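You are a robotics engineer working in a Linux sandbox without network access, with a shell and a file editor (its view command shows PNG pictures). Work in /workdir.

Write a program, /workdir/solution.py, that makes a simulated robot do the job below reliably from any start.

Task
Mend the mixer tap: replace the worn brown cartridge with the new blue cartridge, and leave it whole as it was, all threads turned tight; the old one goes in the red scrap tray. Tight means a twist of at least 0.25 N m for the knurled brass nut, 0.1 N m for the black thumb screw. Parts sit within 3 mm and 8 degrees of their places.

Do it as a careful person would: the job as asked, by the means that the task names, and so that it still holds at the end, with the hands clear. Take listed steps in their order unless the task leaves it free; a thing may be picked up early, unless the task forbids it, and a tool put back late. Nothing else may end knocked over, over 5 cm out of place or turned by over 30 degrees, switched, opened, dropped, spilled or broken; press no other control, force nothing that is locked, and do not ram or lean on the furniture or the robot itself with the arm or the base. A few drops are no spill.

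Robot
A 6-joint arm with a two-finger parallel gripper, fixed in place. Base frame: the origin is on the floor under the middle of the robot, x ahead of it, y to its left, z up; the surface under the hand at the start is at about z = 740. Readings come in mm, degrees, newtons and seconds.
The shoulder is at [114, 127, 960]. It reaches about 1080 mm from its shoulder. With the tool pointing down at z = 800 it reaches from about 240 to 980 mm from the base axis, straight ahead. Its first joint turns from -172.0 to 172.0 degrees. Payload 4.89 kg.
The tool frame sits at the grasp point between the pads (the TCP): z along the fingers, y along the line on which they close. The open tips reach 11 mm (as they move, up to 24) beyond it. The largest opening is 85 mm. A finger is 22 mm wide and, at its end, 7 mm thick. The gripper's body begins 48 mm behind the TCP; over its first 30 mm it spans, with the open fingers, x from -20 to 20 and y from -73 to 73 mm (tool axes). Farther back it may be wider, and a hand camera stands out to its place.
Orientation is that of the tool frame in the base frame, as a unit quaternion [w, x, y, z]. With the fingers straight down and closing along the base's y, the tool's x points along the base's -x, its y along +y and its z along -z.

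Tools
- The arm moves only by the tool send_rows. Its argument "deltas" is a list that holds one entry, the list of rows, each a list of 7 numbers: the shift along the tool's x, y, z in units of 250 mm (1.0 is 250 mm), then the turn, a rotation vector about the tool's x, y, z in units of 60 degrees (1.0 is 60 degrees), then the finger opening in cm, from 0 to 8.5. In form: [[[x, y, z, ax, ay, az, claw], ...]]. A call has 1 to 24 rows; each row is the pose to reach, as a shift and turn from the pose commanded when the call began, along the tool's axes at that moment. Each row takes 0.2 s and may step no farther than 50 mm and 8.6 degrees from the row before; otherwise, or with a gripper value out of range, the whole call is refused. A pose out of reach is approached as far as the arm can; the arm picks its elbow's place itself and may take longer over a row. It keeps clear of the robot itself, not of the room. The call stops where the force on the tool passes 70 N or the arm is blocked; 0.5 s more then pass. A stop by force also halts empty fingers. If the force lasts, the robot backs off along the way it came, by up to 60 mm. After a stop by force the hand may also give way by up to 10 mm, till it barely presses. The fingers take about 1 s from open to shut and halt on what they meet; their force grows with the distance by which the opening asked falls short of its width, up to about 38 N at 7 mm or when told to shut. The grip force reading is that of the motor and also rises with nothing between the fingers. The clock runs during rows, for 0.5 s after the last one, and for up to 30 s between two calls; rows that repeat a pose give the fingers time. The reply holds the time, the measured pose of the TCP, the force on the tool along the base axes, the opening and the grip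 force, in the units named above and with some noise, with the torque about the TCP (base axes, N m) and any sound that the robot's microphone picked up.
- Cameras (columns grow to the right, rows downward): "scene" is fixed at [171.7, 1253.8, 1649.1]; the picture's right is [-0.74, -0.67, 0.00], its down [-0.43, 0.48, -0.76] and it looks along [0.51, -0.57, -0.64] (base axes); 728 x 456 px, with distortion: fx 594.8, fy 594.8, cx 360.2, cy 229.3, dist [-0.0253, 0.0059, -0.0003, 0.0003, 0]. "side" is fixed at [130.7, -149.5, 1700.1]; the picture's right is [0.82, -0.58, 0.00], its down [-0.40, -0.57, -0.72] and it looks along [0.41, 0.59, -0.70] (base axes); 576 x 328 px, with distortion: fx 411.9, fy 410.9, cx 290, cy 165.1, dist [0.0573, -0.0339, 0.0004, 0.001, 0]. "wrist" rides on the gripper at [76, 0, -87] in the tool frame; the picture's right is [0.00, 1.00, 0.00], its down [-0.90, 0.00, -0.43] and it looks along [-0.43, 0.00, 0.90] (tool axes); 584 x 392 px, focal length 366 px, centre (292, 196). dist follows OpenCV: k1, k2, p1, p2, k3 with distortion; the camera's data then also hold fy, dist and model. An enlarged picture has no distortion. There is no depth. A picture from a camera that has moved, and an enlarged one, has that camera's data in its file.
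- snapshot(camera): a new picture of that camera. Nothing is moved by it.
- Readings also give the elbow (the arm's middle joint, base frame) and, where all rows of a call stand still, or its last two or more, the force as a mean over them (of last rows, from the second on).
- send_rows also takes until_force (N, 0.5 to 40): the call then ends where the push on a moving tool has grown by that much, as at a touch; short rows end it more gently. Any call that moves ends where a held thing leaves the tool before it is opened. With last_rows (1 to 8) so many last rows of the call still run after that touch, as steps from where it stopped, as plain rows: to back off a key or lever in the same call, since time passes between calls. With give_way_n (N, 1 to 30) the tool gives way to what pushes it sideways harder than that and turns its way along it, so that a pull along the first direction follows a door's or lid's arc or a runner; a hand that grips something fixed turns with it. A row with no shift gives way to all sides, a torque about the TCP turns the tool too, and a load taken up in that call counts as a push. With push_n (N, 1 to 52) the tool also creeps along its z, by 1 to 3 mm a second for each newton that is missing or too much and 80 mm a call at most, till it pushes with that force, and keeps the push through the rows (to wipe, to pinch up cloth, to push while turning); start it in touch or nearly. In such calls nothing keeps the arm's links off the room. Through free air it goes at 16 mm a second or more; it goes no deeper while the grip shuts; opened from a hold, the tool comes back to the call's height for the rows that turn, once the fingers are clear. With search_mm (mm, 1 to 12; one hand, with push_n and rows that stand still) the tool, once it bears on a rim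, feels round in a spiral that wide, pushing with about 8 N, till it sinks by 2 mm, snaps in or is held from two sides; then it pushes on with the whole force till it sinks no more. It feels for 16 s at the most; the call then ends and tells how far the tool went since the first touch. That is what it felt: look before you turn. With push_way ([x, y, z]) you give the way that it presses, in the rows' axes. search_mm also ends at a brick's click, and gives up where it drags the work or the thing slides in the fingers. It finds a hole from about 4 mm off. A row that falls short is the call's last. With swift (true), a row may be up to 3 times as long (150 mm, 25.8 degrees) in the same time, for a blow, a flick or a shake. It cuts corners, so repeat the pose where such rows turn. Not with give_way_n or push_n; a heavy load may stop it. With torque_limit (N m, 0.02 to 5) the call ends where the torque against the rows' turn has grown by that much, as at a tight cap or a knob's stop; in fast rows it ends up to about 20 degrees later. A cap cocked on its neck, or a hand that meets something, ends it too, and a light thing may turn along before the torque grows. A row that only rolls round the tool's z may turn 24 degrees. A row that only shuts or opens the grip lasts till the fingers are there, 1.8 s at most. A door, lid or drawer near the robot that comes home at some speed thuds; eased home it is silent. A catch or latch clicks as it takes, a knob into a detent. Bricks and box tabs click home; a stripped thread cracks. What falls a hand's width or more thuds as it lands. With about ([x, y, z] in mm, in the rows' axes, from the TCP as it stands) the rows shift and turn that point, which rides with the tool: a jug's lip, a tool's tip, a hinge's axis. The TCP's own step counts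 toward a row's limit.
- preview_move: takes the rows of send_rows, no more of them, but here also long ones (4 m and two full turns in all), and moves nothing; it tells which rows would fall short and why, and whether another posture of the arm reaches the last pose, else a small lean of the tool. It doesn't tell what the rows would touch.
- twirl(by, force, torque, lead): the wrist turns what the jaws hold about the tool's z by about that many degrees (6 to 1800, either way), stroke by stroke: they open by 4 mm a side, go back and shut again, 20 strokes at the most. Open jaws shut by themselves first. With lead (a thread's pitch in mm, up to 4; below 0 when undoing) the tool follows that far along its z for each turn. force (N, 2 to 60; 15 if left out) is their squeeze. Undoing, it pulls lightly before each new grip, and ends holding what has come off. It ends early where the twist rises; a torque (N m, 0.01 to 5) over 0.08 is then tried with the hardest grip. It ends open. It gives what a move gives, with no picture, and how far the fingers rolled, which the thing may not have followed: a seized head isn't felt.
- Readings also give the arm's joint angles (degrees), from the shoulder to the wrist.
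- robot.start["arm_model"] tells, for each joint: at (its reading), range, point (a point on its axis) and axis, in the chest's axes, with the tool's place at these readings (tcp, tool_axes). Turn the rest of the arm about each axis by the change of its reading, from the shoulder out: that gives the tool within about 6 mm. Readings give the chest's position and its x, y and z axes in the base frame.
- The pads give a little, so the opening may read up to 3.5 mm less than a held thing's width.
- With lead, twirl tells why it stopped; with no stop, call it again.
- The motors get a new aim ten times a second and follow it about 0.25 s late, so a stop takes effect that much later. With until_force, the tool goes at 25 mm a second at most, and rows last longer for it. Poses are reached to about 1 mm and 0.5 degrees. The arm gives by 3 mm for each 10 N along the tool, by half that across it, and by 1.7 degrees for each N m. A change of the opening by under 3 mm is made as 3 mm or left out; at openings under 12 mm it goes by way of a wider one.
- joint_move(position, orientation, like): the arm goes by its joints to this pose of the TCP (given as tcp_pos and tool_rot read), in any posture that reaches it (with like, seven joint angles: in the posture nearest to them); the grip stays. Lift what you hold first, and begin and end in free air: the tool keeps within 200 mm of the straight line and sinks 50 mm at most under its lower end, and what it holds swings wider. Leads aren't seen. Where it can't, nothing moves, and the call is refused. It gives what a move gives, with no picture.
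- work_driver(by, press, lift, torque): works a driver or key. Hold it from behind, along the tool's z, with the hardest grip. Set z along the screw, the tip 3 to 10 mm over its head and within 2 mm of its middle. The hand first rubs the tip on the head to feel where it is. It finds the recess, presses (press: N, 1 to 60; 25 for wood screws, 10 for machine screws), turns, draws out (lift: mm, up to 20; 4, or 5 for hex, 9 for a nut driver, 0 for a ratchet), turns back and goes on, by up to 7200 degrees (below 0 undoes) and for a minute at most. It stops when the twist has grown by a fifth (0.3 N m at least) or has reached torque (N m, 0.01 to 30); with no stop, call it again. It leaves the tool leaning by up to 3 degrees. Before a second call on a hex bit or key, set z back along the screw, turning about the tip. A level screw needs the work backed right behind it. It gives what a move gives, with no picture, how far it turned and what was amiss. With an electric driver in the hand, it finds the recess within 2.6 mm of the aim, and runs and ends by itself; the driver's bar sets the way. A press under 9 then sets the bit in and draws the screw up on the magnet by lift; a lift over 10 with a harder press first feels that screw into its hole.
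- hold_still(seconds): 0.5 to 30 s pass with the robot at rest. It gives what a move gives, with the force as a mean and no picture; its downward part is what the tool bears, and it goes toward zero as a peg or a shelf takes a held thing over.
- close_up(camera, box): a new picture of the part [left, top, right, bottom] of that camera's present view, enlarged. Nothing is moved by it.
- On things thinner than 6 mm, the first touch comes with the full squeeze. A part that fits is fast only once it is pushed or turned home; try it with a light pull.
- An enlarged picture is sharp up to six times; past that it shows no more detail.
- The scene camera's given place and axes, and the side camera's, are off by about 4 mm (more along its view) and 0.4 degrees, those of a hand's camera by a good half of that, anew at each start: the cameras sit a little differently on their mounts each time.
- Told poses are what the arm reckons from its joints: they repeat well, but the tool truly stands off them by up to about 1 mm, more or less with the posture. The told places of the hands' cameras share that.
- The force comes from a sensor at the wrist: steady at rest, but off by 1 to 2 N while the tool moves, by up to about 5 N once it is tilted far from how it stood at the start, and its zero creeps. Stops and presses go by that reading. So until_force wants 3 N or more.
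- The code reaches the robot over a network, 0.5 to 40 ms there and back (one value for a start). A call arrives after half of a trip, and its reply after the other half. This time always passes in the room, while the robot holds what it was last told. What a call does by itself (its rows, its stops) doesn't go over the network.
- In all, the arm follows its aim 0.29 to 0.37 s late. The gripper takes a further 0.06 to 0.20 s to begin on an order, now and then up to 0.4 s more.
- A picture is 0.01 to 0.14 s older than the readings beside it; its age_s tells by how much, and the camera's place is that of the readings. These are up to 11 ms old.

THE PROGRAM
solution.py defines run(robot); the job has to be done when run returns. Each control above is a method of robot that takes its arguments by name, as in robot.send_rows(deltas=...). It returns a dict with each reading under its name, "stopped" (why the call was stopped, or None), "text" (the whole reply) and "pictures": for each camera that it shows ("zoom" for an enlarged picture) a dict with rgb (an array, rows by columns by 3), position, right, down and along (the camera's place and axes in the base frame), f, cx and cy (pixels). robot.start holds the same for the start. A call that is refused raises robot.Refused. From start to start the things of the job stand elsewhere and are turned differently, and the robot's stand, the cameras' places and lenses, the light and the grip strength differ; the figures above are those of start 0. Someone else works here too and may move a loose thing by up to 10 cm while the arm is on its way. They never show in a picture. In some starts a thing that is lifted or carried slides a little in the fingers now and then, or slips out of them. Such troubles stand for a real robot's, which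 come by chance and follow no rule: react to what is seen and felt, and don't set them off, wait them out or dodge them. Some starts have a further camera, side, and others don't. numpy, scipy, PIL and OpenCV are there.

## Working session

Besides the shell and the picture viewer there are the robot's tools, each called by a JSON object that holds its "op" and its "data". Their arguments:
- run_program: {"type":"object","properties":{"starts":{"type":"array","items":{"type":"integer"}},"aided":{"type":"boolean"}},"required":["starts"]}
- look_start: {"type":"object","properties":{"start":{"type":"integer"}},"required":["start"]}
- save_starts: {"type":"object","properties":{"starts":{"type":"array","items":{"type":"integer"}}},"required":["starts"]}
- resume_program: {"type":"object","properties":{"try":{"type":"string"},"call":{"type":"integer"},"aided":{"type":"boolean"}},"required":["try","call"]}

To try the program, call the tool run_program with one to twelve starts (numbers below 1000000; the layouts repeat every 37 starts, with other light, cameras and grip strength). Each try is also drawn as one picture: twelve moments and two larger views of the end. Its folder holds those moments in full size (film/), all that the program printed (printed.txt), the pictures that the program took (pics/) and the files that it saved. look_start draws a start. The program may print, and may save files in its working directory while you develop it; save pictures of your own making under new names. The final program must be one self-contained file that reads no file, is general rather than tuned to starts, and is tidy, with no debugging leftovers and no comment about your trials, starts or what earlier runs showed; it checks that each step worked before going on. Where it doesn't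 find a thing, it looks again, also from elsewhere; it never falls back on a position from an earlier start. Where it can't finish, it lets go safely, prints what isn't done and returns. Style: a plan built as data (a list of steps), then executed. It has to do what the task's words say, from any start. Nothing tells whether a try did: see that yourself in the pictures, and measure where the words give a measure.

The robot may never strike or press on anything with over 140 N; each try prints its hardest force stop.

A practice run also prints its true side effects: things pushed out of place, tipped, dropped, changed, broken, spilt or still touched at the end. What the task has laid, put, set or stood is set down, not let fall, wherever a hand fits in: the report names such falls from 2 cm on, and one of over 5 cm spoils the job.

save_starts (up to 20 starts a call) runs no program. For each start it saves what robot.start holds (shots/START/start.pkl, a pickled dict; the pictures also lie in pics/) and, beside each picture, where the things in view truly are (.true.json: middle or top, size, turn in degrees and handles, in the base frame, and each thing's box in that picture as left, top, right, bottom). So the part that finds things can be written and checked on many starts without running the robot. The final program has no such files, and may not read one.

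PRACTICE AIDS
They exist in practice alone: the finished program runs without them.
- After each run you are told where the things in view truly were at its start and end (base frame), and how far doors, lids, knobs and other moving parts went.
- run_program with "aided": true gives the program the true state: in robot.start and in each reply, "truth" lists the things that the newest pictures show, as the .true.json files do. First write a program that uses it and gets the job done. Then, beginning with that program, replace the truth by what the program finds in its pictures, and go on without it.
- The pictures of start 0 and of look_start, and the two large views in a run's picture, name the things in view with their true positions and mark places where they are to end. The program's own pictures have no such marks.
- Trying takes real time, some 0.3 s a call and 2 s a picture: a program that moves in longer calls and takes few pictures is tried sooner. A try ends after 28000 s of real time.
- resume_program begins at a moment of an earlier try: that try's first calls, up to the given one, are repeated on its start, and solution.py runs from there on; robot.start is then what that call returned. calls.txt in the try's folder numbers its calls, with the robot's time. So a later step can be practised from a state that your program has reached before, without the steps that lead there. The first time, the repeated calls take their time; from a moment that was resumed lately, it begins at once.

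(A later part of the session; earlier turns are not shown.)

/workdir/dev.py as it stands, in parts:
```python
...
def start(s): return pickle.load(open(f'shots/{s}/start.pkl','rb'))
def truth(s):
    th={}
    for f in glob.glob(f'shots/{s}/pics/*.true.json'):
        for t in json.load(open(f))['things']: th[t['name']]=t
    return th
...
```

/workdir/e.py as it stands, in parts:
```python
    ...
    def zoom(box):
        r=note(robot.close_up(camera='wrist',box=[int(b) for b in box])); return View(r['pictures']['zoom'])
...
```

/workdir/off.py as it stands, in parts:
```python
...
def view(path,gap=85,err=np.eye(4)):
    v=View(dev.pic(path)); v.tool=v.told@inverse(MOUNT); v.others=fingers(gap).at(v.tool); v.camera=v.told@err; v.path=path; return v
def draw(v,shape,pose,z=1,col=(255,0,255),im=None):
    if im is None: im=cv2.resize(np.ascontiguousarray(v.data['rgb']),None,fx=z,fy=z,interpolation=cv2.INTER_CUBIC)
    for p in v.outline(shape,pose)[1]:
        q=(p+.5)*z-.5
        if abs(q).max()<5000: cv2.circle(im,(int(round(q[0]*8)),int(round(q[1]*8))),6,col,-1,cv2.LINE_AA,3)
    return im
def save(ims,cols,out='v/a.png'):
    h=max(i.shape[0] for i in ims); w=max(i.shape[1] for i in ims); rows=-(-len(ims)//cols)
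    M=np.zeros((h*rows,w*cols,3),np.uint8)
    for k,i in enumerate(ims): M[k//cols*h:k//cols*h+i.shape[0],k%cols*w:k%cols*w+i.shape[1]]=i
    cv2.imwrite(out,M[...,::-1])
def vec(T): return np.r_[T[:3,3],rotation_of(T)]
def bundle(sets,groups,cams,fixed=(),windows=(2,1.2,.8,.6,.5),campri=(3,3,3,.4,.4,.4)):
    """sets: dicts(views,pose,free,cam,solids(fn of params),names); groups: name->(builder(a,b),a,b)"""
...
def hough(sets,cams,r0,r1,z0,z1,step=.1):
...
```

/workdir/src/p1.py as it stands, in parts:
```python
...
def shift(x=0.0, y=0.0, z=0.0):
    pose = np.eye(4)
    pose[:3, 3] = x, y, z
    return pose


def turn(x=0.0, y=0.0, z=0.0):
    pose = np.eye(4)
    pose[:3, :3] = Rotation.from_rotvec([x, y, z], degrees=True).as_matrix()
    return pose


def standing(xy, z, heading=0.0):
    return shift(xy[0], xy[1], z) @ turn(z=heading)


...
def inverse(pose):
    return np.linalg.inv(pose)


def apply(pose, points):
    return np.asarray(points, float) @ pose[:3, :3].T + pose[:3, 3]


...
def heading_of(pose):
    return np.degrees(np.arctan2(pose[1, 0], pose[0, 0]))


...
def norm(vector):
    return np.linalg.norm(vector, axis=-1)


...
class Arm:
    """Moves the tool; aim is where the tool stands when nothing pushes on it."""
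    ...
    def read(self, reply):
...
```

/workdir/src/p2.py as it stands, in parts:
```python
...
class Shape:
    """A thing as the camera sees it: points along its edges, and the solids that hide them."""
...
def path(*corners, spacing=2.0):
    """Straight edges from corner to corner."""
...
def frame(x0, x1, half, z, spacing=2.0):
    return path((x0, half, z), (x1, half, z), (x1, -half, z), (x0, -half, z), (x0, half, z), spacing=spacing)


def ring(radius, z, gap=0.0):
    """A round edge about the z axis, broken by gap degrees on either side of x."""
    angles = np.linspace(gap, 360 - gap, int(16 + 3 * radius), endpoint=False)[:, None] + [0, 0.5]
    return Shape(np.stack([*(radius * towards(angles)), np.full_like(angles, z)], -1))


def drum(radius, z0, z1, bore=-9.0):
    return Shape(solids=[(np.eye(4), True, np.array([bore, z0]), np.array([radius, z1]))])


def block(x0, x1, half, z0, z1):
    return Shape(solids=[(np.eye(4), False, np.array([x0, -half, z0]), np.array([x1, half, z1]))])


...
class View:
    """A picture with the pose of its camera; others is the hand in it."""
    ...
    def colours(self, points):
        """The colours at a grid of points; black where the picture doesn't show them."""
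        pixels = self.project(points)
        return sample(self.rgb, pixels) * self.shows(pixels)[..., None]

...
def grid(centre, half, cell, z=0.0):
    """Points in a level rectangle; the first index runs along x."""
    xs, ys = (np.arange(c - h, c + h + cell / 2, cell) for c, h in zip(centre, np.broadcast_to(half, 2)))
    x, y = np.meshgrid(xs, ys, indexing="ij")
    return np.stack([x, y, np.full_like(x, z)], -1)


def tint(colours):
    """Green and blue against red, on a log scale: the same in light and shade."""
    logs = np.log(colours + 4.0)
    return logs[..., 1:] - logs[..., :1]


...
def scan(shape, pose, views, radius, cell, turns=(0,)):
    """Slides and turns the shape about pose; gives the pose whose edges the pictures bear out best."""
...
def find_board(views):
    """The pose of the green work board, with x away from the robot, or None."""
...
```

View /workdir/v/a.png

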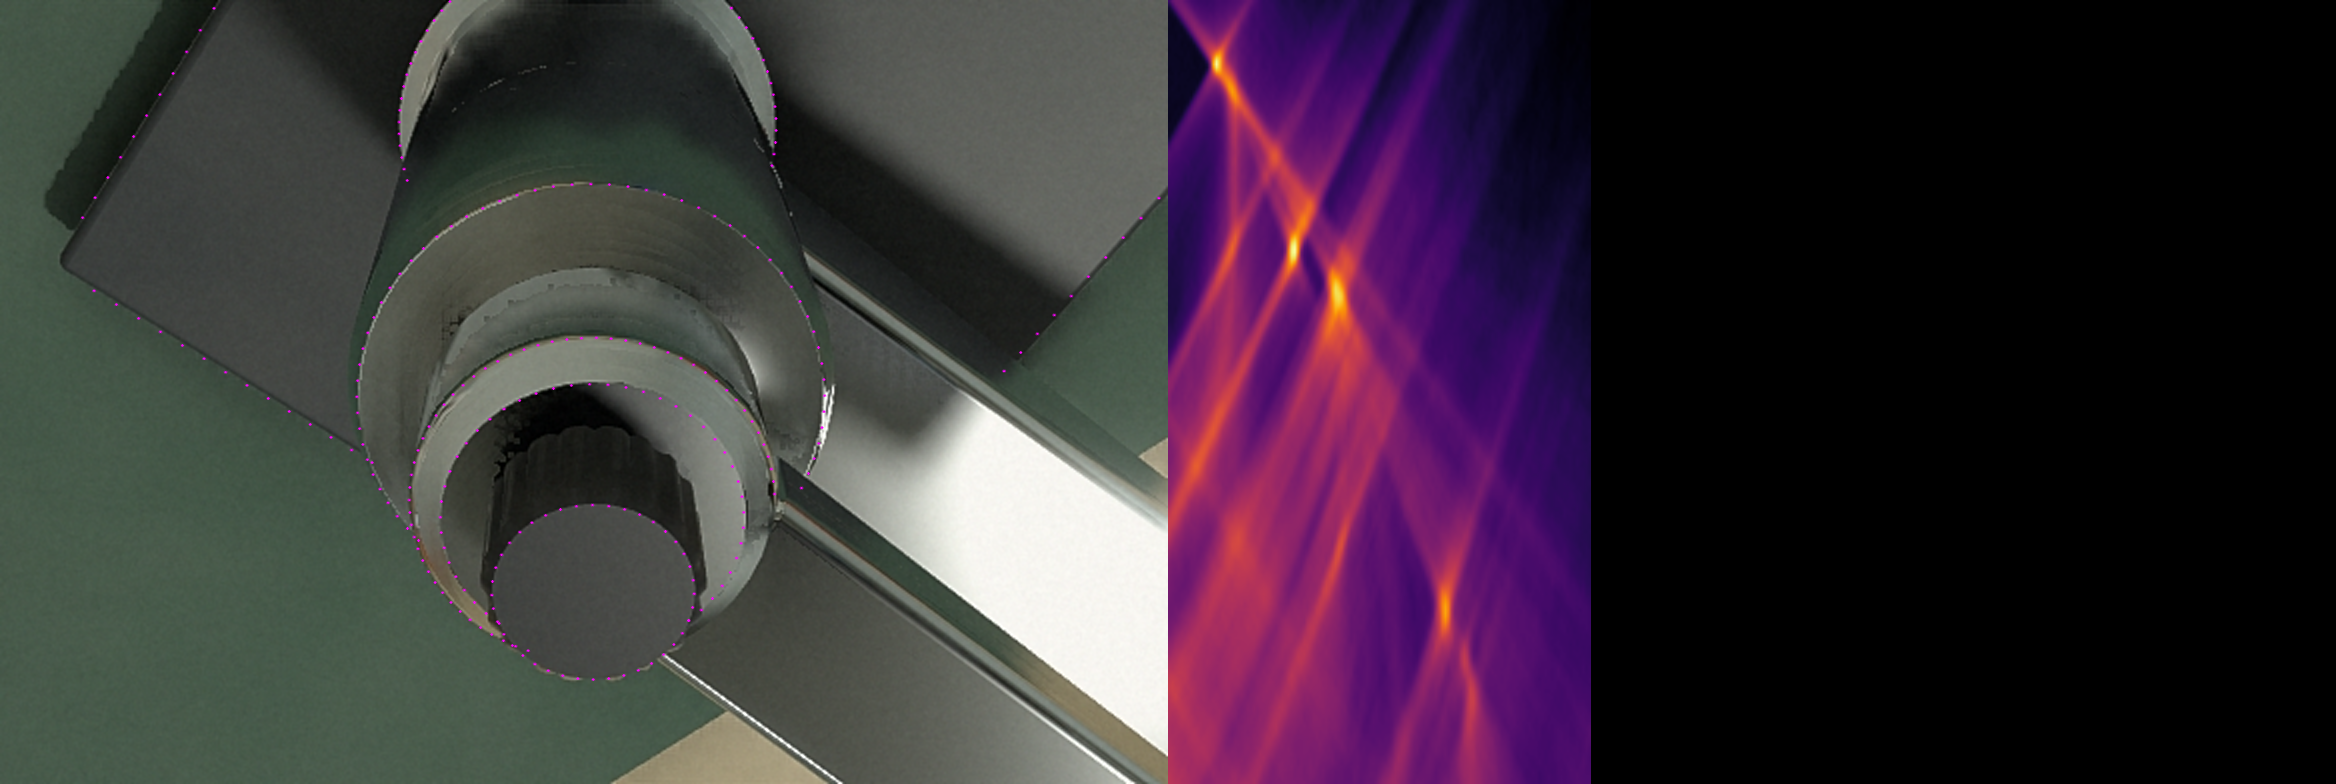

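```bash
cd /workdir && cat > t6.py <<'EOF'
exec(open('off.py').read())
ims=[]
for r in ('004','005','006','007','008','009','010','011','012','013'):
    for p in sorted(glob.glob(f'runs/{r}_start0/pics/*zoom.png')):
        v=view(p)
        if 'dist' in v.data or v.told[2,3]>1400: continue
        im=cv2.resize(v.data['rgb'],None,fx=.4,fy=.4,interpolation=cv2.INTER_AREA)
        cv2.putText(im,f"{r}/{p[-12:-9]} z{v.tool[2,3]:.0f} h{heading_of(v.tool):.0f}",(2,12),0,.42,(255,255,0)); ims.append(im)
save(ims,7)
EOF
python3 t6.py
```

```text
(no output)
```

View /workdir/v/a.png

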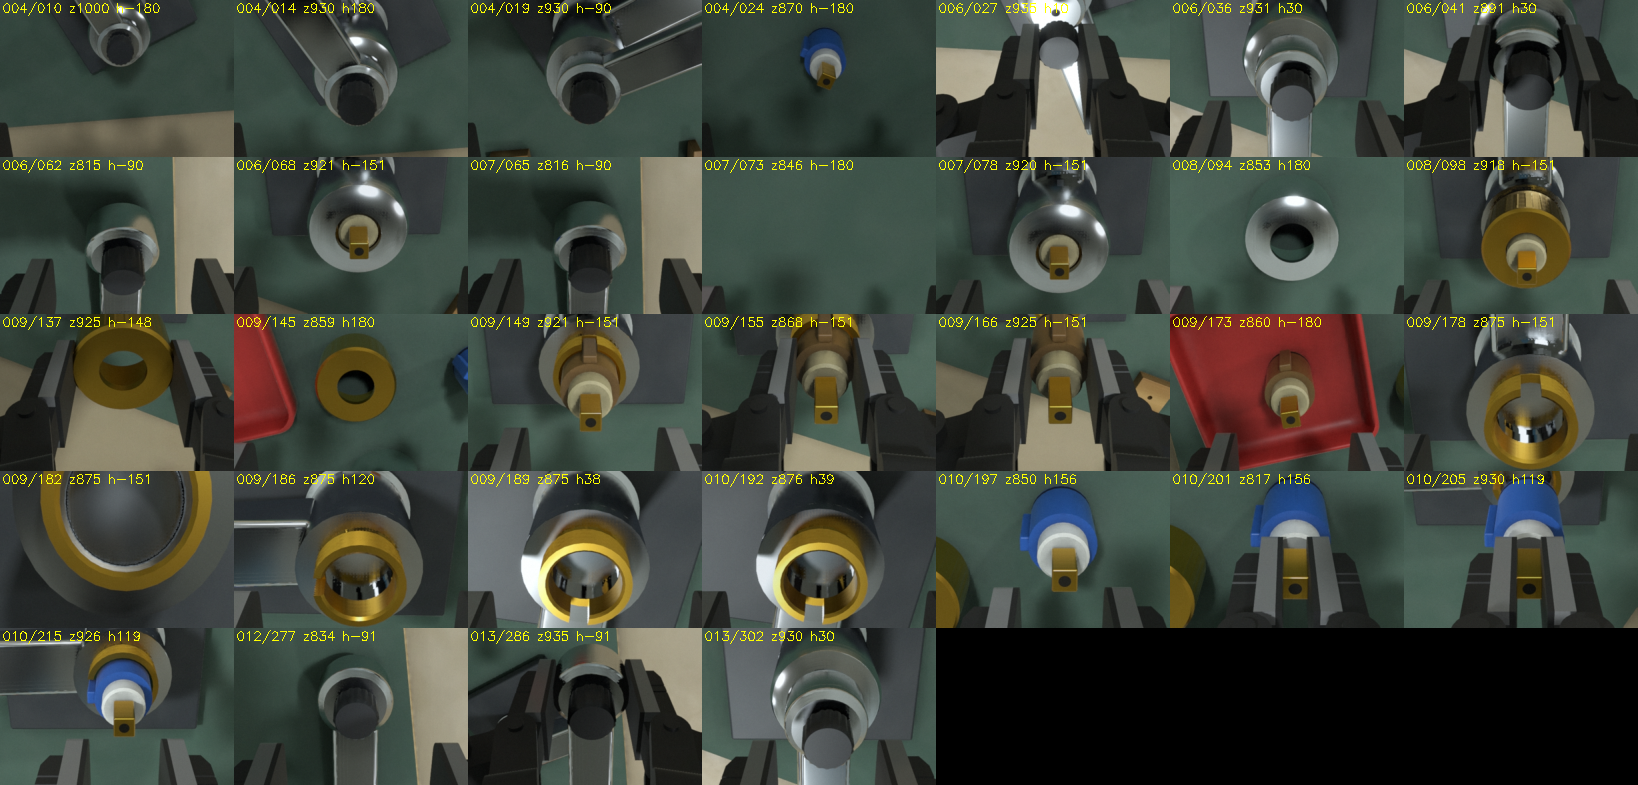

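```bash
cd /workdir && cat > t7.py <<'EOF'
exec(open('off.py').read())
import pickle
from scipy.ndimage import maximum_filter
def V(*names,gap=60):
    out=[]
    for n in names:
        r,k=n.split('/'); k=int(k)
        out.append(view(f'runs/{r}_start0/pics/{k:03d}_zoom.png',gap))
        w=glob.glob(f'runs/{r}_start0/pics/{k-1:03d}_wrist.png')
        if w: out.append(view(w[0],gap))
    return out
plate=frame(-53.5,76.5,65,13,spacing=4)+block(-52.5,75.5,64,0,12)+ring(27.1,17.8)+drum(23,10,77)+block(0,113,14,55,78)
TAP=plate+ring(22.6,111.2)+drum(22,78,110)+ring(15.7,131.5,40)+ring(13,134)+drum(15,115,131)+ring(8,146)+drum(8.5,134,144)+block(0,76,10,-6,0).at(shift(13,0,131) @ turn(y=-10))
p0=standing((642,557),749,-151)
A=V('004/010','004/014','004/019',gap=85)
p,err,q=fit(TAP,p0,A,(5,5,0,0,0,5),(3,3,3,.4,.4,.4),windows=(4,3,2,1.5,1,.6,.5)); print(vec(p),vec(err),q)
def peaks(vs,pose,r0,r1,z0,z1,th=.55):
    R,Z,H=hough([dict(views=vs,cam=0,pose=pose)],{0:err},r0,r1,z0,z1,.1); H=cv2.GaussianBlur(H,(0,0),1); H=(H-np.median(H))/(H.max()-np.median(H))
    print('  ',' | '.join(f'{R[i,j]:.1f} {Z[i,j]:.1f} {H[i,j]:.2f}' for i,j in zip(*np.nonzero((maximum_filter(H,13)==H)&(H>th)))))
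stem=frame(-3.7,3.7,3.7,130,spacing=1)+ring(2,130)
ims=[]
for name,vs,sh in (('cover',V('006/068','007/078'),plate+stem+ring(22.6,111.2)+drum(22,78,110)),('nut',V('008/098'),plate+stem),('cart',V('009/149'),plate+stem),('new',V('010/215'),plate+stem),('collar',V('009/178','009/186','009/189','010/192'),plate+ring(13.2,90,20))):
    for v in vs: v.camera=v.told@err
    p2,_,q=fit(sh,p,vs,(5,5,0,0,0,5),windows=(3,2,1.5,1,.6,.5)); print(name,vec(p2),q)
    peaks(vs,p2,1,26,70,133); ims.append(draw(vs[0],sh,p2))
pickle.dump(err,open('cal0.pkl','wb'))
save(ims,3)
EOF
python3 t7.py
```

```text
[ 642.37  557.52  749.     -0.     -0.   -150.81] [-2.54  0.8   1.04  0.25 -0.    0.11] 0.7768166089965398
cover [ 642.17  557.56  749.     -0.     -0.   -150.88] 0.8491735537190083
   1.9 130.3 1.00 | 4.2 129.8 0.80 | 1.3 124.9 0.57 | 4.5 115.8 0.63 | 10.1 115.6 0.94 | 9.1 113.0 0.97 | 22.7 111.2 0.98 | 8.1 109.9 0.62
nut [ 642.48  557.84  749.     -0.     -0.   -150.81] 0.7386363636363636
   1.9 129.9 1.00 | 4.2 129.6 0.57 | 4.7 115.4 0.68 | 9.1 112.6 0.87 | 9.8 110.2 0.69 | 19.9 107.1 0.68 | 9.7 106.9 0.73 | 21.1 105.2 0.90
cart [ 641.84  557.52  749.     -0.     -0.   -150.61] 0.75
   1.9 130.5 1.00 | 4.1 130.2 0.72 | 1.3 125.1 0.59 | 4.5 116.0 0.64 | 9.0 113.3 0.77 | 9.4 105.7 0.59 | 12.5 104.4 0.56 | 16.5 90.4 0.59 | 24.0 78.7 0.90
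new [ 641.95  558.09  749.     -0.     -0.   -151.15] 0.7259475218658892
   1.9 130.0 1.00 | 4.2 129.5 0.79 | 3.8 126.6 0.57 | 1.4 124.3 0.58 | 4.6 114.6 0.76 | 9.1 112.9 0.83 | 9.3 104.2 0.81 | 12.6 103.8 0.61 | 14.8 95.4 0.58 | 14.3 94.4 0.57 | 16.5 90.4 0.75 | 12.7 88.3 0.55 | 12.7 86.5 0.56 | 24.1 78.0 0.70
collar [ 642.13  557.71  749.     -0.     -0.   -151.29] 0.5477064220183486
   1.0 108.6 0.59 | 1.6 100.0 0.77 | 1.0 96.4 0.98 | 2.8 94.0 0.60 | 14.8 92.8 0.63 | 1.0 91.2 0.84 | 13.9 90.2 0.92 | 16.6 89.9 1.00 | 13.0 88.8 0.94 | 6.8 87.9 0.63 | 1.5 87.2 0.58 | 7.9 86.3 0.55 | 8.6 85.2 0.55 | 11.7 84.9 0.62 | 10.5 82.2 0.83 | 9.5 80.2 0.56 | 12.1 79.6 0.85 | 8.9 78.9 0.57 | 24.1 78.1 0.94 | 16.5 77.7 0.68 | 7.7 76.6 0.61 | 15.2 74.0 0.70 | 9.2 73.3 0.55 | 16.0 72.8 0.61
```

View /workdir/v/a.png

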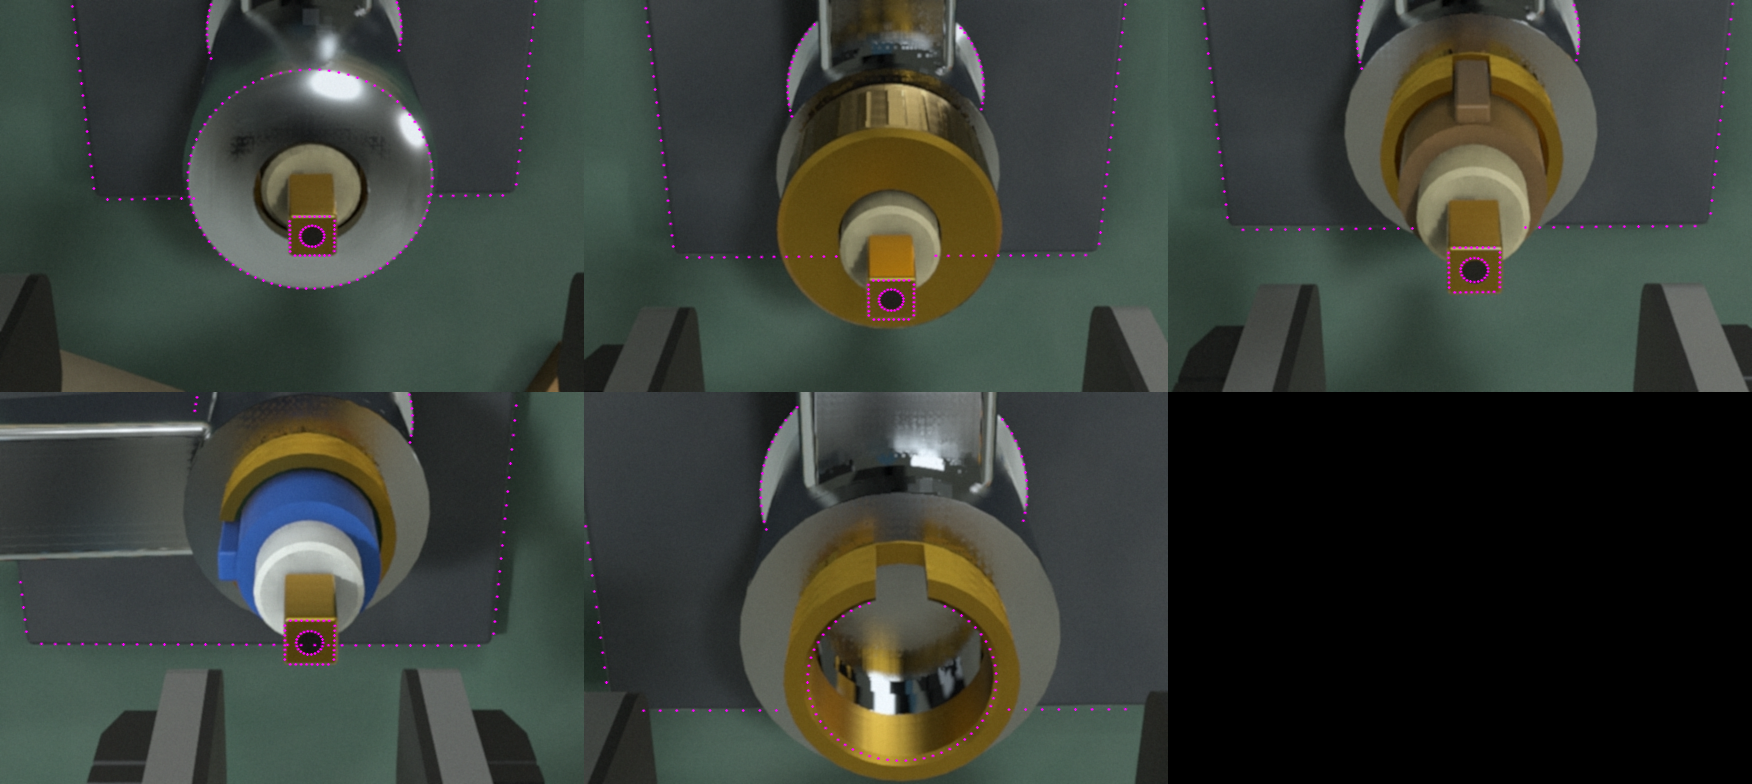

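```bash
cd /workdir && cat > t8.py <<'EOF'
exec(open('off.py').read())
import pickle
cams,poses=pickle.load(open('cal.pkl','rb')); cams['0']=pickle.load(open('cal0.pkl','rb'))
def two(x0,x1,dz): return lambda a,b:path((x0,a,b),(x1,a,b+dz),spacing=3)+path((x0,-a,b),(x1,-a,b+dz),spacing=3)
groups={'armN':(two(20,45,3.5),9.5,133),'armF':(two(60,85,3.5),9.5,139),'armE':(lambda a,b:path((a,8,b),(a,-8,b)),89,143),
'spN':(two(30,60,0),13,77),'spF':(two(80,110,0),13,77),'spE':(lambda a,b:path((a,11,b),(a,-11,b)),113,77),
'plateS':(lambda a,b:path((-50,a,b),(70,a,b),spacing=4)+path((-50,-a,b),(70,-a,b),spacing=4),65,13),
'plateB':(lambda a,b:path((-a,60,b),(-a,-60,b),spacing=4),53.3,12),'plateF':(lambda a,b:path((a,60,b),(a,-60,b),spacing=4),76.2,12),
'flange':(ring,27.1,17.8),'cover':(ring,22.6,111.2),'hubO':(lambda a,b:ring(a,b,40),15.7,131.4),'hubI':(ring,13,134),'screw':(ring,8,146)}
tn=list(groups)
groups.update({'hole':(ring,1.9,58),'sq':(lambda a,b:frame(-a,a,a,b,1.3),3.8,58),'neck':(ring,9.1,41),'neckT':(ring,8,42),'neckF':(ring,9.1,32),'body':(lambda a,b:ring(a,b,14),12.5,32),'foot':(lambda a,b:ring(a,b,14),12.5,.5),
'lugE':(lambda a,b:path((a,2,b),(a,-2,b),spacing=1),15.5,30),'lugS':(lambda a,b:path((12.7,a,b),(15.3,a,b),spacing=.9)+path((12.7,-a,b),(15.3,-a,b),spacing=.9),2.4,30),
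'lugV':(lambda a,b:path((a,b,10),(a,b,28))+path((a,-b,10),(a,-b,28)),15.4,2.4),'lugF':(lambda a,b:path((a,2,b),(a,-2,b),spacing=1),15.5,7),
'sqF':(lambda a,b:frame(-a,a,a,b,1.3),4,42)})
cn=[k for k in groups if k not in tn]
sq=lambda a,b:sum((path((a,-38,b),(a,38,b),spacing=4).at(turn(z=90*k)) for k in range(4)),Shape())
groups['tray']=(sq,50,21)
sol=(block(-52,75,64,0,9)+drum(23,10,78)+drum(22,78,109)+drum(15,115,130)+drum(8.5,134,144)+block(0,110,12,58,72)+block(0,72,8,-6,-2).at(shift(13,0,131) @ turn(y=-8)))
csol=drum(12.3,1,31)+drum(8.8,31,40.5)+block(-3.6,3.6,3.6,42,57.5)+block(0,15,2,8,29)
CART=Shape(np.concatenate([groups[k][0](*groups[k][1:]).edges for k in cn]),csol.solids)
sets=[];cs=[]
for r,p in zip(sorted(glob.glob('runs/01[56]_*')),poses):
    T=json.load(open(r+'/truth.json'))
    W=[view(q,err=cams[r]) for q in sorted(glob.glob(r+'/pics/*wrist.png'))]; Z=[view(q,err=cams[r]) for q in sorted(glob.glob(r+'/pics/*zoom.png'))]
    sets.append(dict(views=W[1:7]+Z[:3],pose=p,free=(5,5,.2,0,0,5),cam=r,solids=sol,names=tn))
    c=T['blue cartridge']; p0=standing(c['centre'],p[2,3],c['yaw']-90)@shift(-1.5)
    p1,sc=scan(CART,p0,[Z[3]],4,.4); p1,_,q=fit(CART,p1,[Z[3]],(2,2,0,0,0,3)); print(vec(inverse(p0)@p1),round(sc,2),round(q,2))
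    cs.append(dict(views=[Z[3]]+W[2:6],pose=p1,free=(5,5,.02,0,0,5),cam=r,solids=csol,names=cn))
    c=T['scrap']; sets.append(dict(views=[W[1],W[6]],pose=standing(c['top'],p[2,3],c['yaw']),free=(5,5,.02,0,0,5),cam=r,solids=Shape(),names=['tray']))
for n,xy,h in (('010_start0/pics/197',(647,378),-114),):
    v=view(f'runs/{n}_zoom.png',40,cams['0']); p1,sc=scan(CART,standing(xy,749,h),[v],4,.4); p1,_,q=fit(CART,p1,[v],(2,2,0,0,0,3)); cs.append(dict(views=[v],pose=p1,free=(5,5,.02,0,0,5),cam='0',solids=csol,names=cn))
c0=cams['0']
G=bundle(sets+cs[:-1],groups,{k:v for k,v in cams.items() if k!='0'},fixed=[('screw',1),('hole',1)],windows=(3,2,1.5,1.2,1,.8,.6,.5,.5))
sh=Shape(np.concatenate([groups[k][0](*G[k]).edges for k in cn]),csol.solids)
ims=[draw(s['views'][0],sh,s['pose'],2)[250:700,380:830] for s in cs[:6]]+[draw(cs[-1]['views'][0],sh,cs[-1]['pose'],1.5)[:450,250:700]]
s=sets[2]; sh=Shape(np.concatenate([groups[k][0](*G[k]).edges for k in tn]),sol.solids); ims.append(draw(s['views'][3],sh,s['pose'],1.5)[50:500,100:550])
save(ims,4)
EOF
python3 t8.py
```

```text
[ 0.57  1.09  0.    0.    0.   -1.7 ] 0.8 0.88
[ 0.26 -0.65  0.    0.    0.   -1.24] 0.8 0.86
[-0.1   1.05  0.    0.    0.    0.46] 0.85 0.9
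[ 0.62  0.38  0.    0.    0.   -0.65] 0.8 0.91
[-0.3   1.44  0.    0.    0.   -0.76] 0.77 0.86
[ 0.09  1.24  0.    0.    0.   -0.21] 0.82 0.86
[-4.81  0.28  0.    0.    0.    0.  ] 0.01 0.0
[ 0.23  0.41  0.    0.    0.   -0.1 ] 0.82 0.89
[ 0.53 -0.13  0.    0.    0.    0.58] 0.84 0.89
armN         [  9.21 133.29] 1040 0.73
armF         [  9.9 138.7] 559 0.84
armE         [ 87.61 142.75] 191 0.71
spN          [12.88 69.86] 913 0.68
spF          [13.02 73.89] 632 0.6
spE          [111.71  80.06] 277 0.38
plateS       [64.72 13.42] 2894 0.72
plateB       [53.27 11.94] 1453 0.72
plateF       [76.13 12.14] 1034 0.78
flange       [27.13 17.91] 3023 0.88
cover        [ 22.58 111.16] 3634 0.85
hubO         [ 15.79 131.26] 3536 0.87
hubI         [ 12.9  134.18] 3011 0.86
screw        [  8. 146.] 2560 0.8
hole         [ 1.82 58.  ] 588 0.91
sq           [ 3.96 57.58] 808 0.86
neck         [ 9.11 40.98] 1263 0.87
neckT        [ 9.11 40.98] 1263 0.86
neckF        [ 9.08 32.06] 804 0.89
body         [12.55 31.9 ] 1512 0.77
foot         [12.51  1.35] 983 0.83
lugE         [15.45 30.68] 124 0.84
lugS         [ 2.85 30.31] 183 0.86
lugV         [15.36  2.64] 361 0.77
lugF         [15.6   8.33] 62 0.73
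sqF          [ 4.03 42.63] 522 0.87
tray         [50.33 20.28] 1368 0.94
runs/015_start1 [ 0.6   1.29  5.02  0.03 -0.07  0.11]
runs/016_start10 [ 3.22 -1.54  0.03  0.08  0.04 -0.23]
runs/016_start13 [-0.99  4.36  2.72  0.18 -0.06  0.05]
runs/016_start2 [ 1.83 -2.54  5.12  0.25  0.15 -0.06]
runs/016_start22 [-1.39 -0.69  0.88  0.24 -0.29  0.27]
runs/016_start28 [-0.21  0.72  3.27  0.1  -0.2  -0.15]
runs/016_start32 [-0.39 -0.94 -1.05  0.1  -0.23  0.16]
runs/016_start5 [ 1.65 -0.16  0.92  0.08 -0.   -0.21]
runs/016_start6 [ 2.34 -1.81  0.53 -0.11  0.08 -0.02]
```

View /workdir/v/a.png

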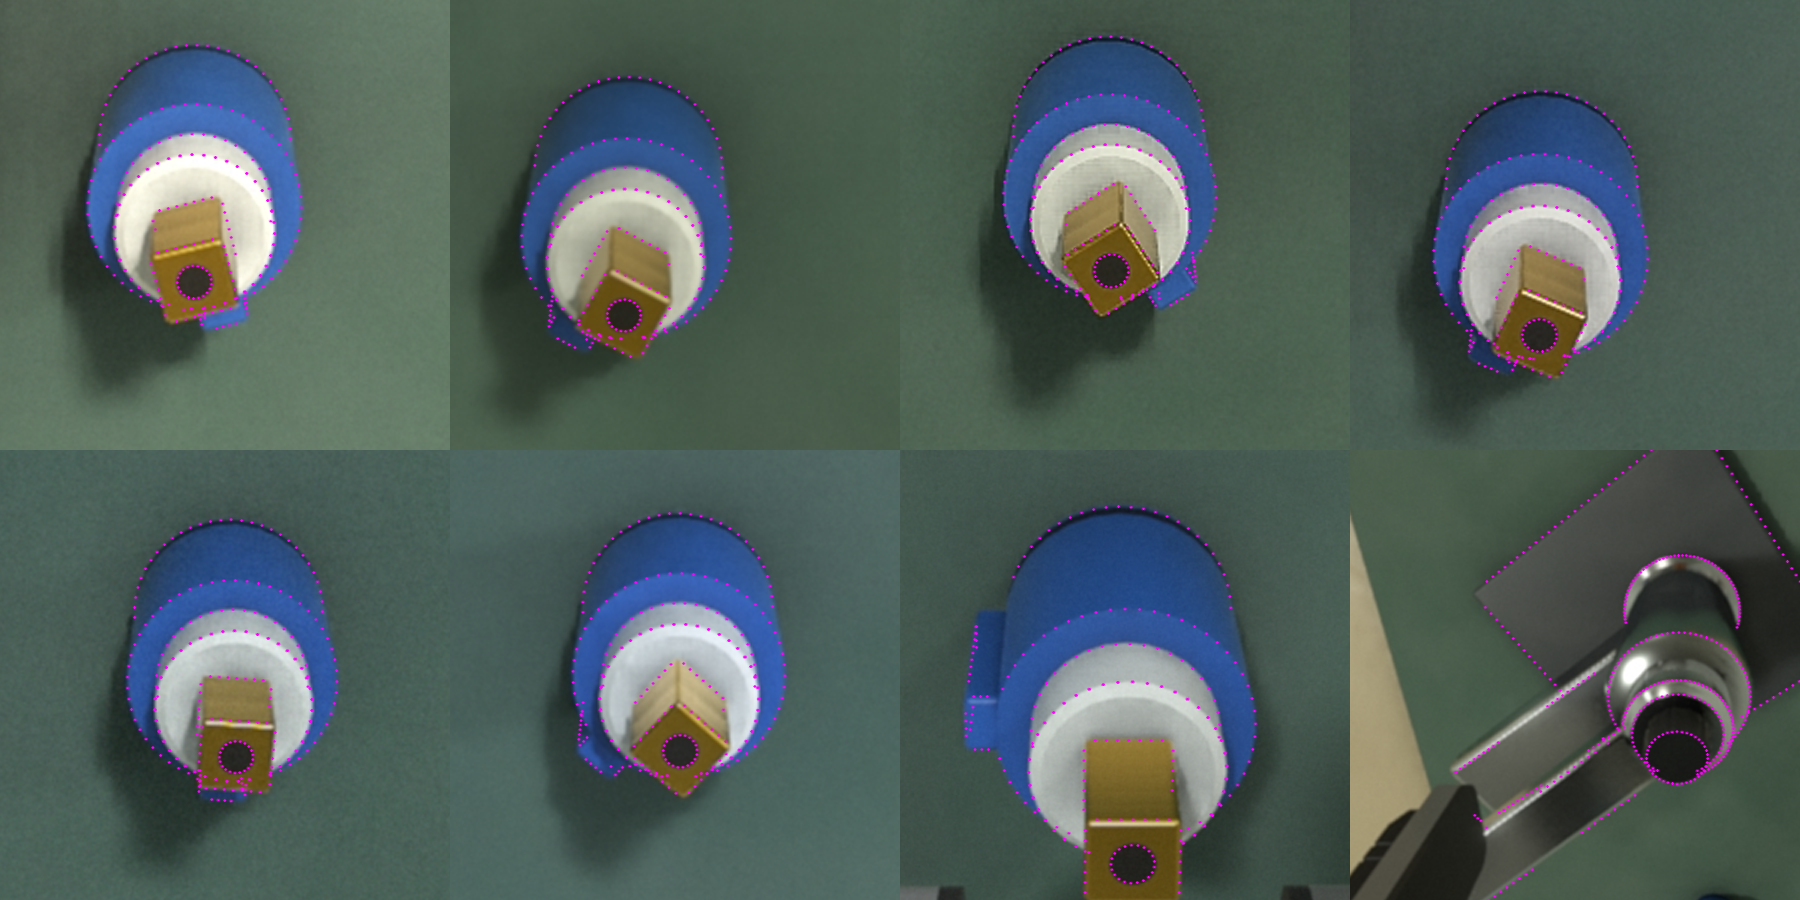

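```bash
cd /workdir && cat > t9.py <<'EOF'
exec(open('off.py').read())
class Rb: pass
for s in range(0,37,4):
    d=dev.start(s); r=Rb(); r.start=d; a=Arm(r); w=View(d['pictures']['wrist'])
    print(s,vec(inverse(a.pose)@w.told),d['tool_rot'],w.data['cx'],w.data['cy'],w.data['position'],d['tcp_pos'])
EOF
python3 t9.py; cat runs/015_start1/pics/007_wrist.json; sed -n 1,12p runs/015_start1/calls.txt | cut -c1-200
```

```text
0 [ 75.5    0.8  -87.6  -19.94 -19.99  88.38] [0.0, 0.0, 1.0, 0.0] 292.0 196.0 [ 498.8  -72.7 1181. ] [574.3, -73.5, 1093.4]
4 [ 75.4   -0.3  -87.8  -19.99 -20.09  88.33] [0.0, 0.0, 1.0, 0.0] 292.0 196.0 [ 485.2    5.8 1205.6] [560.6, 6.1, 1117.8]
8 [ 74.8    0.6  -88.1  -20.04 -19.9   88.38] [0.0, 0.0, 1.0, 0.0] 292.0 196.0 [ 300.7  276.2 1160.1] [375.5, 275.6, 1072.0]
12 [ 75.32   0.53 -87.95 -19.89 -20.06  88.27] [0.001, -0.002, 1.0, -0.001] 292.0 196.0 [ 491.1   -7.3 1169.9] [566.6, -7.7, 1082.1]
16 [ 75.5   -0.5  -88.2  -19.99 -19.93  88.38] [0.0, 0.0, 1.0, 0.0] 292.0 196.0 [ 439.8  116.3 1234.5] [515.3, 116.8, 1146.3]
20 [ 75.1    0.4  -88.   -20.04 -19.91  88.26] [0.0, 0.0, 1.0, 0.0] 292.0 196.0 [ 524.1  -93.8 1205.7] [599.2, -94.2, 1117.7]
24 [ 75.6   -0.7  -88.3  -20.04 -20.04  88.38] [0.0, 0.0, 1.0, 0.0] 292.0 196.0 [ 501.9  -85.3 1217. ] [577.5, -84.6, 1128.7]
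28 [ 76.02   0.42 -88.15 -20.03 -19.96  88.32] [0.001, 0.0, 1.0, -0.001] 292.0 196.0 [ 487.4 -134.8 1207.3] [563.6, -135.4, 1119.3]
32 [ 75.3    0.3  -87.7  -19.92 -19.94  88.4 ] [0.0, 0.0, 1.0, 0.0] 292.0 196.0 [ 482.7  -48.3 1229.6] [558.0, -48.6, 1141.9]
36 [ 76.     0.6  -87.6  -20.   -19.97  88.43] [0.0, 0.0, 1.0, 0.0] 292.0 196.0 [ 169.5  444.3 1129.5] [245.5, 443.7, 1041.9]
{"position": [829.4, 396.7, 1017.8], "right": [-0.6043, -0.7967, 0.0007], "down": [-0.7179, 0.5448, 0.4334], "along": [-0.3458, 0.2613, -0.9012], "f": 365.9, "cx": 292.0, "cy": 196.0, "age_s": 0.027}1 3.7 s send_rows
2 3.7 s snapshot
3 5.4 s send_rows
4 7.1 s send_rows
5 8.4 s send_rows
6 8.4 s snapshot
7 8.4 s close_up
8 10.1 s send_rows
9 11.4 s send_rows
10 11.4 s snapshot
11 11.4 s close_up
12 13.1 s send_rows
```

```bash
cd /workdir && cat > t9.py <<'EOF'
exec(open('off.py').read())
import pickle
cams,poses=pickle.load(open('cal.pkl','rb')); err0=pickle.load(open('cal0.pkl','rb'))
def med(v,P): c=v.colours(np.asarray(P,float).reshape(1,-1,3))[0]; return np.median(tint(c),0),np.median(c.sum(-1))/3
for r,p in zip(sorted(glob.glob('runs/01[56]_*')),poses):
    T=json.load(open(r+'/truth.json')); s=int(r.split('start')[1]); d=dev.start(s); b=find_board([View(q) for n,q in d['pictures'].items() if n!='wrist'])
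    W=[view(q,err=cams[r]) for q in sorted(glob.glob(r+'/pics/*wrist.png'))]; v=W[1]
    g,gl=med(v,apply(b,grid((0,0),(120,290),10))); t,tl=med(v,apply(b,grid((-175,0),(25,250),10,-9)))
    c=np.array(T['blue cartridge']['centre']); bl,_=med(v,grid(c[:2],4,2,749+12)); rd,_=med(v,grid(T['scrap']['top'][:2],30,5,753)); pl,pll=med(v,apply(p,grid((20,45),12,3,14)))
    lv,ll=med(v,apply(p,grid((50,0),(25,5),3,139)))
    g2,_=med(W[3],apply(b,grid((0,0),(120,290),10))[norm(apply(b,grid((0,0),(120,290),10))[...,:2]-p[:2,3])<130])
    print(s,'green',g,round(gl),g2-g,'tan',t-g,round(tl),'blue',bl-g,'red',rd-g,'plate',pl-g,'lever',lv-g)
for n,pts in (('009_start0/pics/145',[(300,230),(360,200),(300,60)]),('009_start0/pics/173',[(255,170),(340,180),(300,190),(30,100)]),('008_start0/pics/094',[(230,200),(370,220),(300,290)])):
    v=view(f'runs/{n}_zoom.png'); g=tint(v.rgb[30,560] if '173' in n else v.rgb[30,400]); print(n,g,[tint(v.rgb[y,x])-g for x,y in pts])
EOF
python3 t9.py
```

```text
1 green [0.19 0.02] 90 [-0.16 -0.02] tan [-0.28 -0.33] 168 blue [0.08 0.62] red [-1.29 -1.25] plate [-0.17 -0.09] lever [-0.17 -0.12]
10 green [0.21 0.01] 68 [-0.15 -0.01] tan [-0.28 -0.36] 141 blue [0.1  0.65] red [-1.31 -1.28] plate [-0.16 -0.06] lever [-0.18 -0.12]
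13 green [0.21 0.03] 64 [-0.07 -0.01] tan [-0.29 -0.35] 129 blue [0.27 0.93] red [-1.34 -1.3 ] plate [-0.17 -0.03] lever [-0.19 -0.17]
2 green [0.21 0.09] 76 [-0.16 -0.03] tan [-0.29 -0.36] 148 blue [0.19 0.78] red [-1.32 -1.27] plate [-0.16 -0.03] lever [-0.17 -0.1 ]
22 green [0.25 0.16] 72 [-0.15 -0.02] tan [-0.29 -0.36] 139 blue [-0.17  0.03] red [-1.33 -1.28] plate [-0.16 -0.02] lever [-0.18 -0.13]
28 green [0.25 0.19] 77 [-0.11 -0.01] tan [-0.29 -0.35] 152 blue [0.3  0.97] red [-1.32 -1.27] plate [-0.16 -0.03] lever [-0.19 -0.15]
32 green [0.22 0.06] 76 [-0.04 -0.01] tan [-0.28 -0.36] 155 blue [0.14 0.66] red [-1.29 -1.25] plate [-0.17 -0.03] lever [-0.19 -0.16]
5 green [0.22 0.09] 75 [-0.14 -0.01] tan [-0.28 -0.35] 149 blue [0.03 0.52] red [-1.3  -1.26] plate [-0.16 -0.02] lever [-0.2  -0.17]
6 green [0.28 0.23] 75 [-0.15 -0.02] tan [-0.29 -0.36] 144 blue [0.06 0.58] red [-1.31 -1.26] plate [-0.16 -0.02] lever [-0.17 -0.1 ]
009_start0/pics/145 [0.24 0.13] [array([-0.46, -1.56], dtype=float32), array([-0.45, -1.54], dtype=float32), array([-0.16, -0.63], dtype=float32)]
009_start0/pics/173 [0.21 0.1 ] [array([-0.43, -0.76], dtype=float32), array([-0.36, -0.62], dtype=float32), array([-0.23, -0.37], dtype=float32), array([-1.53, -1.5 ], dtype=float32)]
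008_start0/pics/094 [0.26 0.15] [array([-0.2 , -0.13], dtype=float32), array([-0.2 , -0.14], dtype=float32), array([-0.21, -0.13], dtype=float32)]
```

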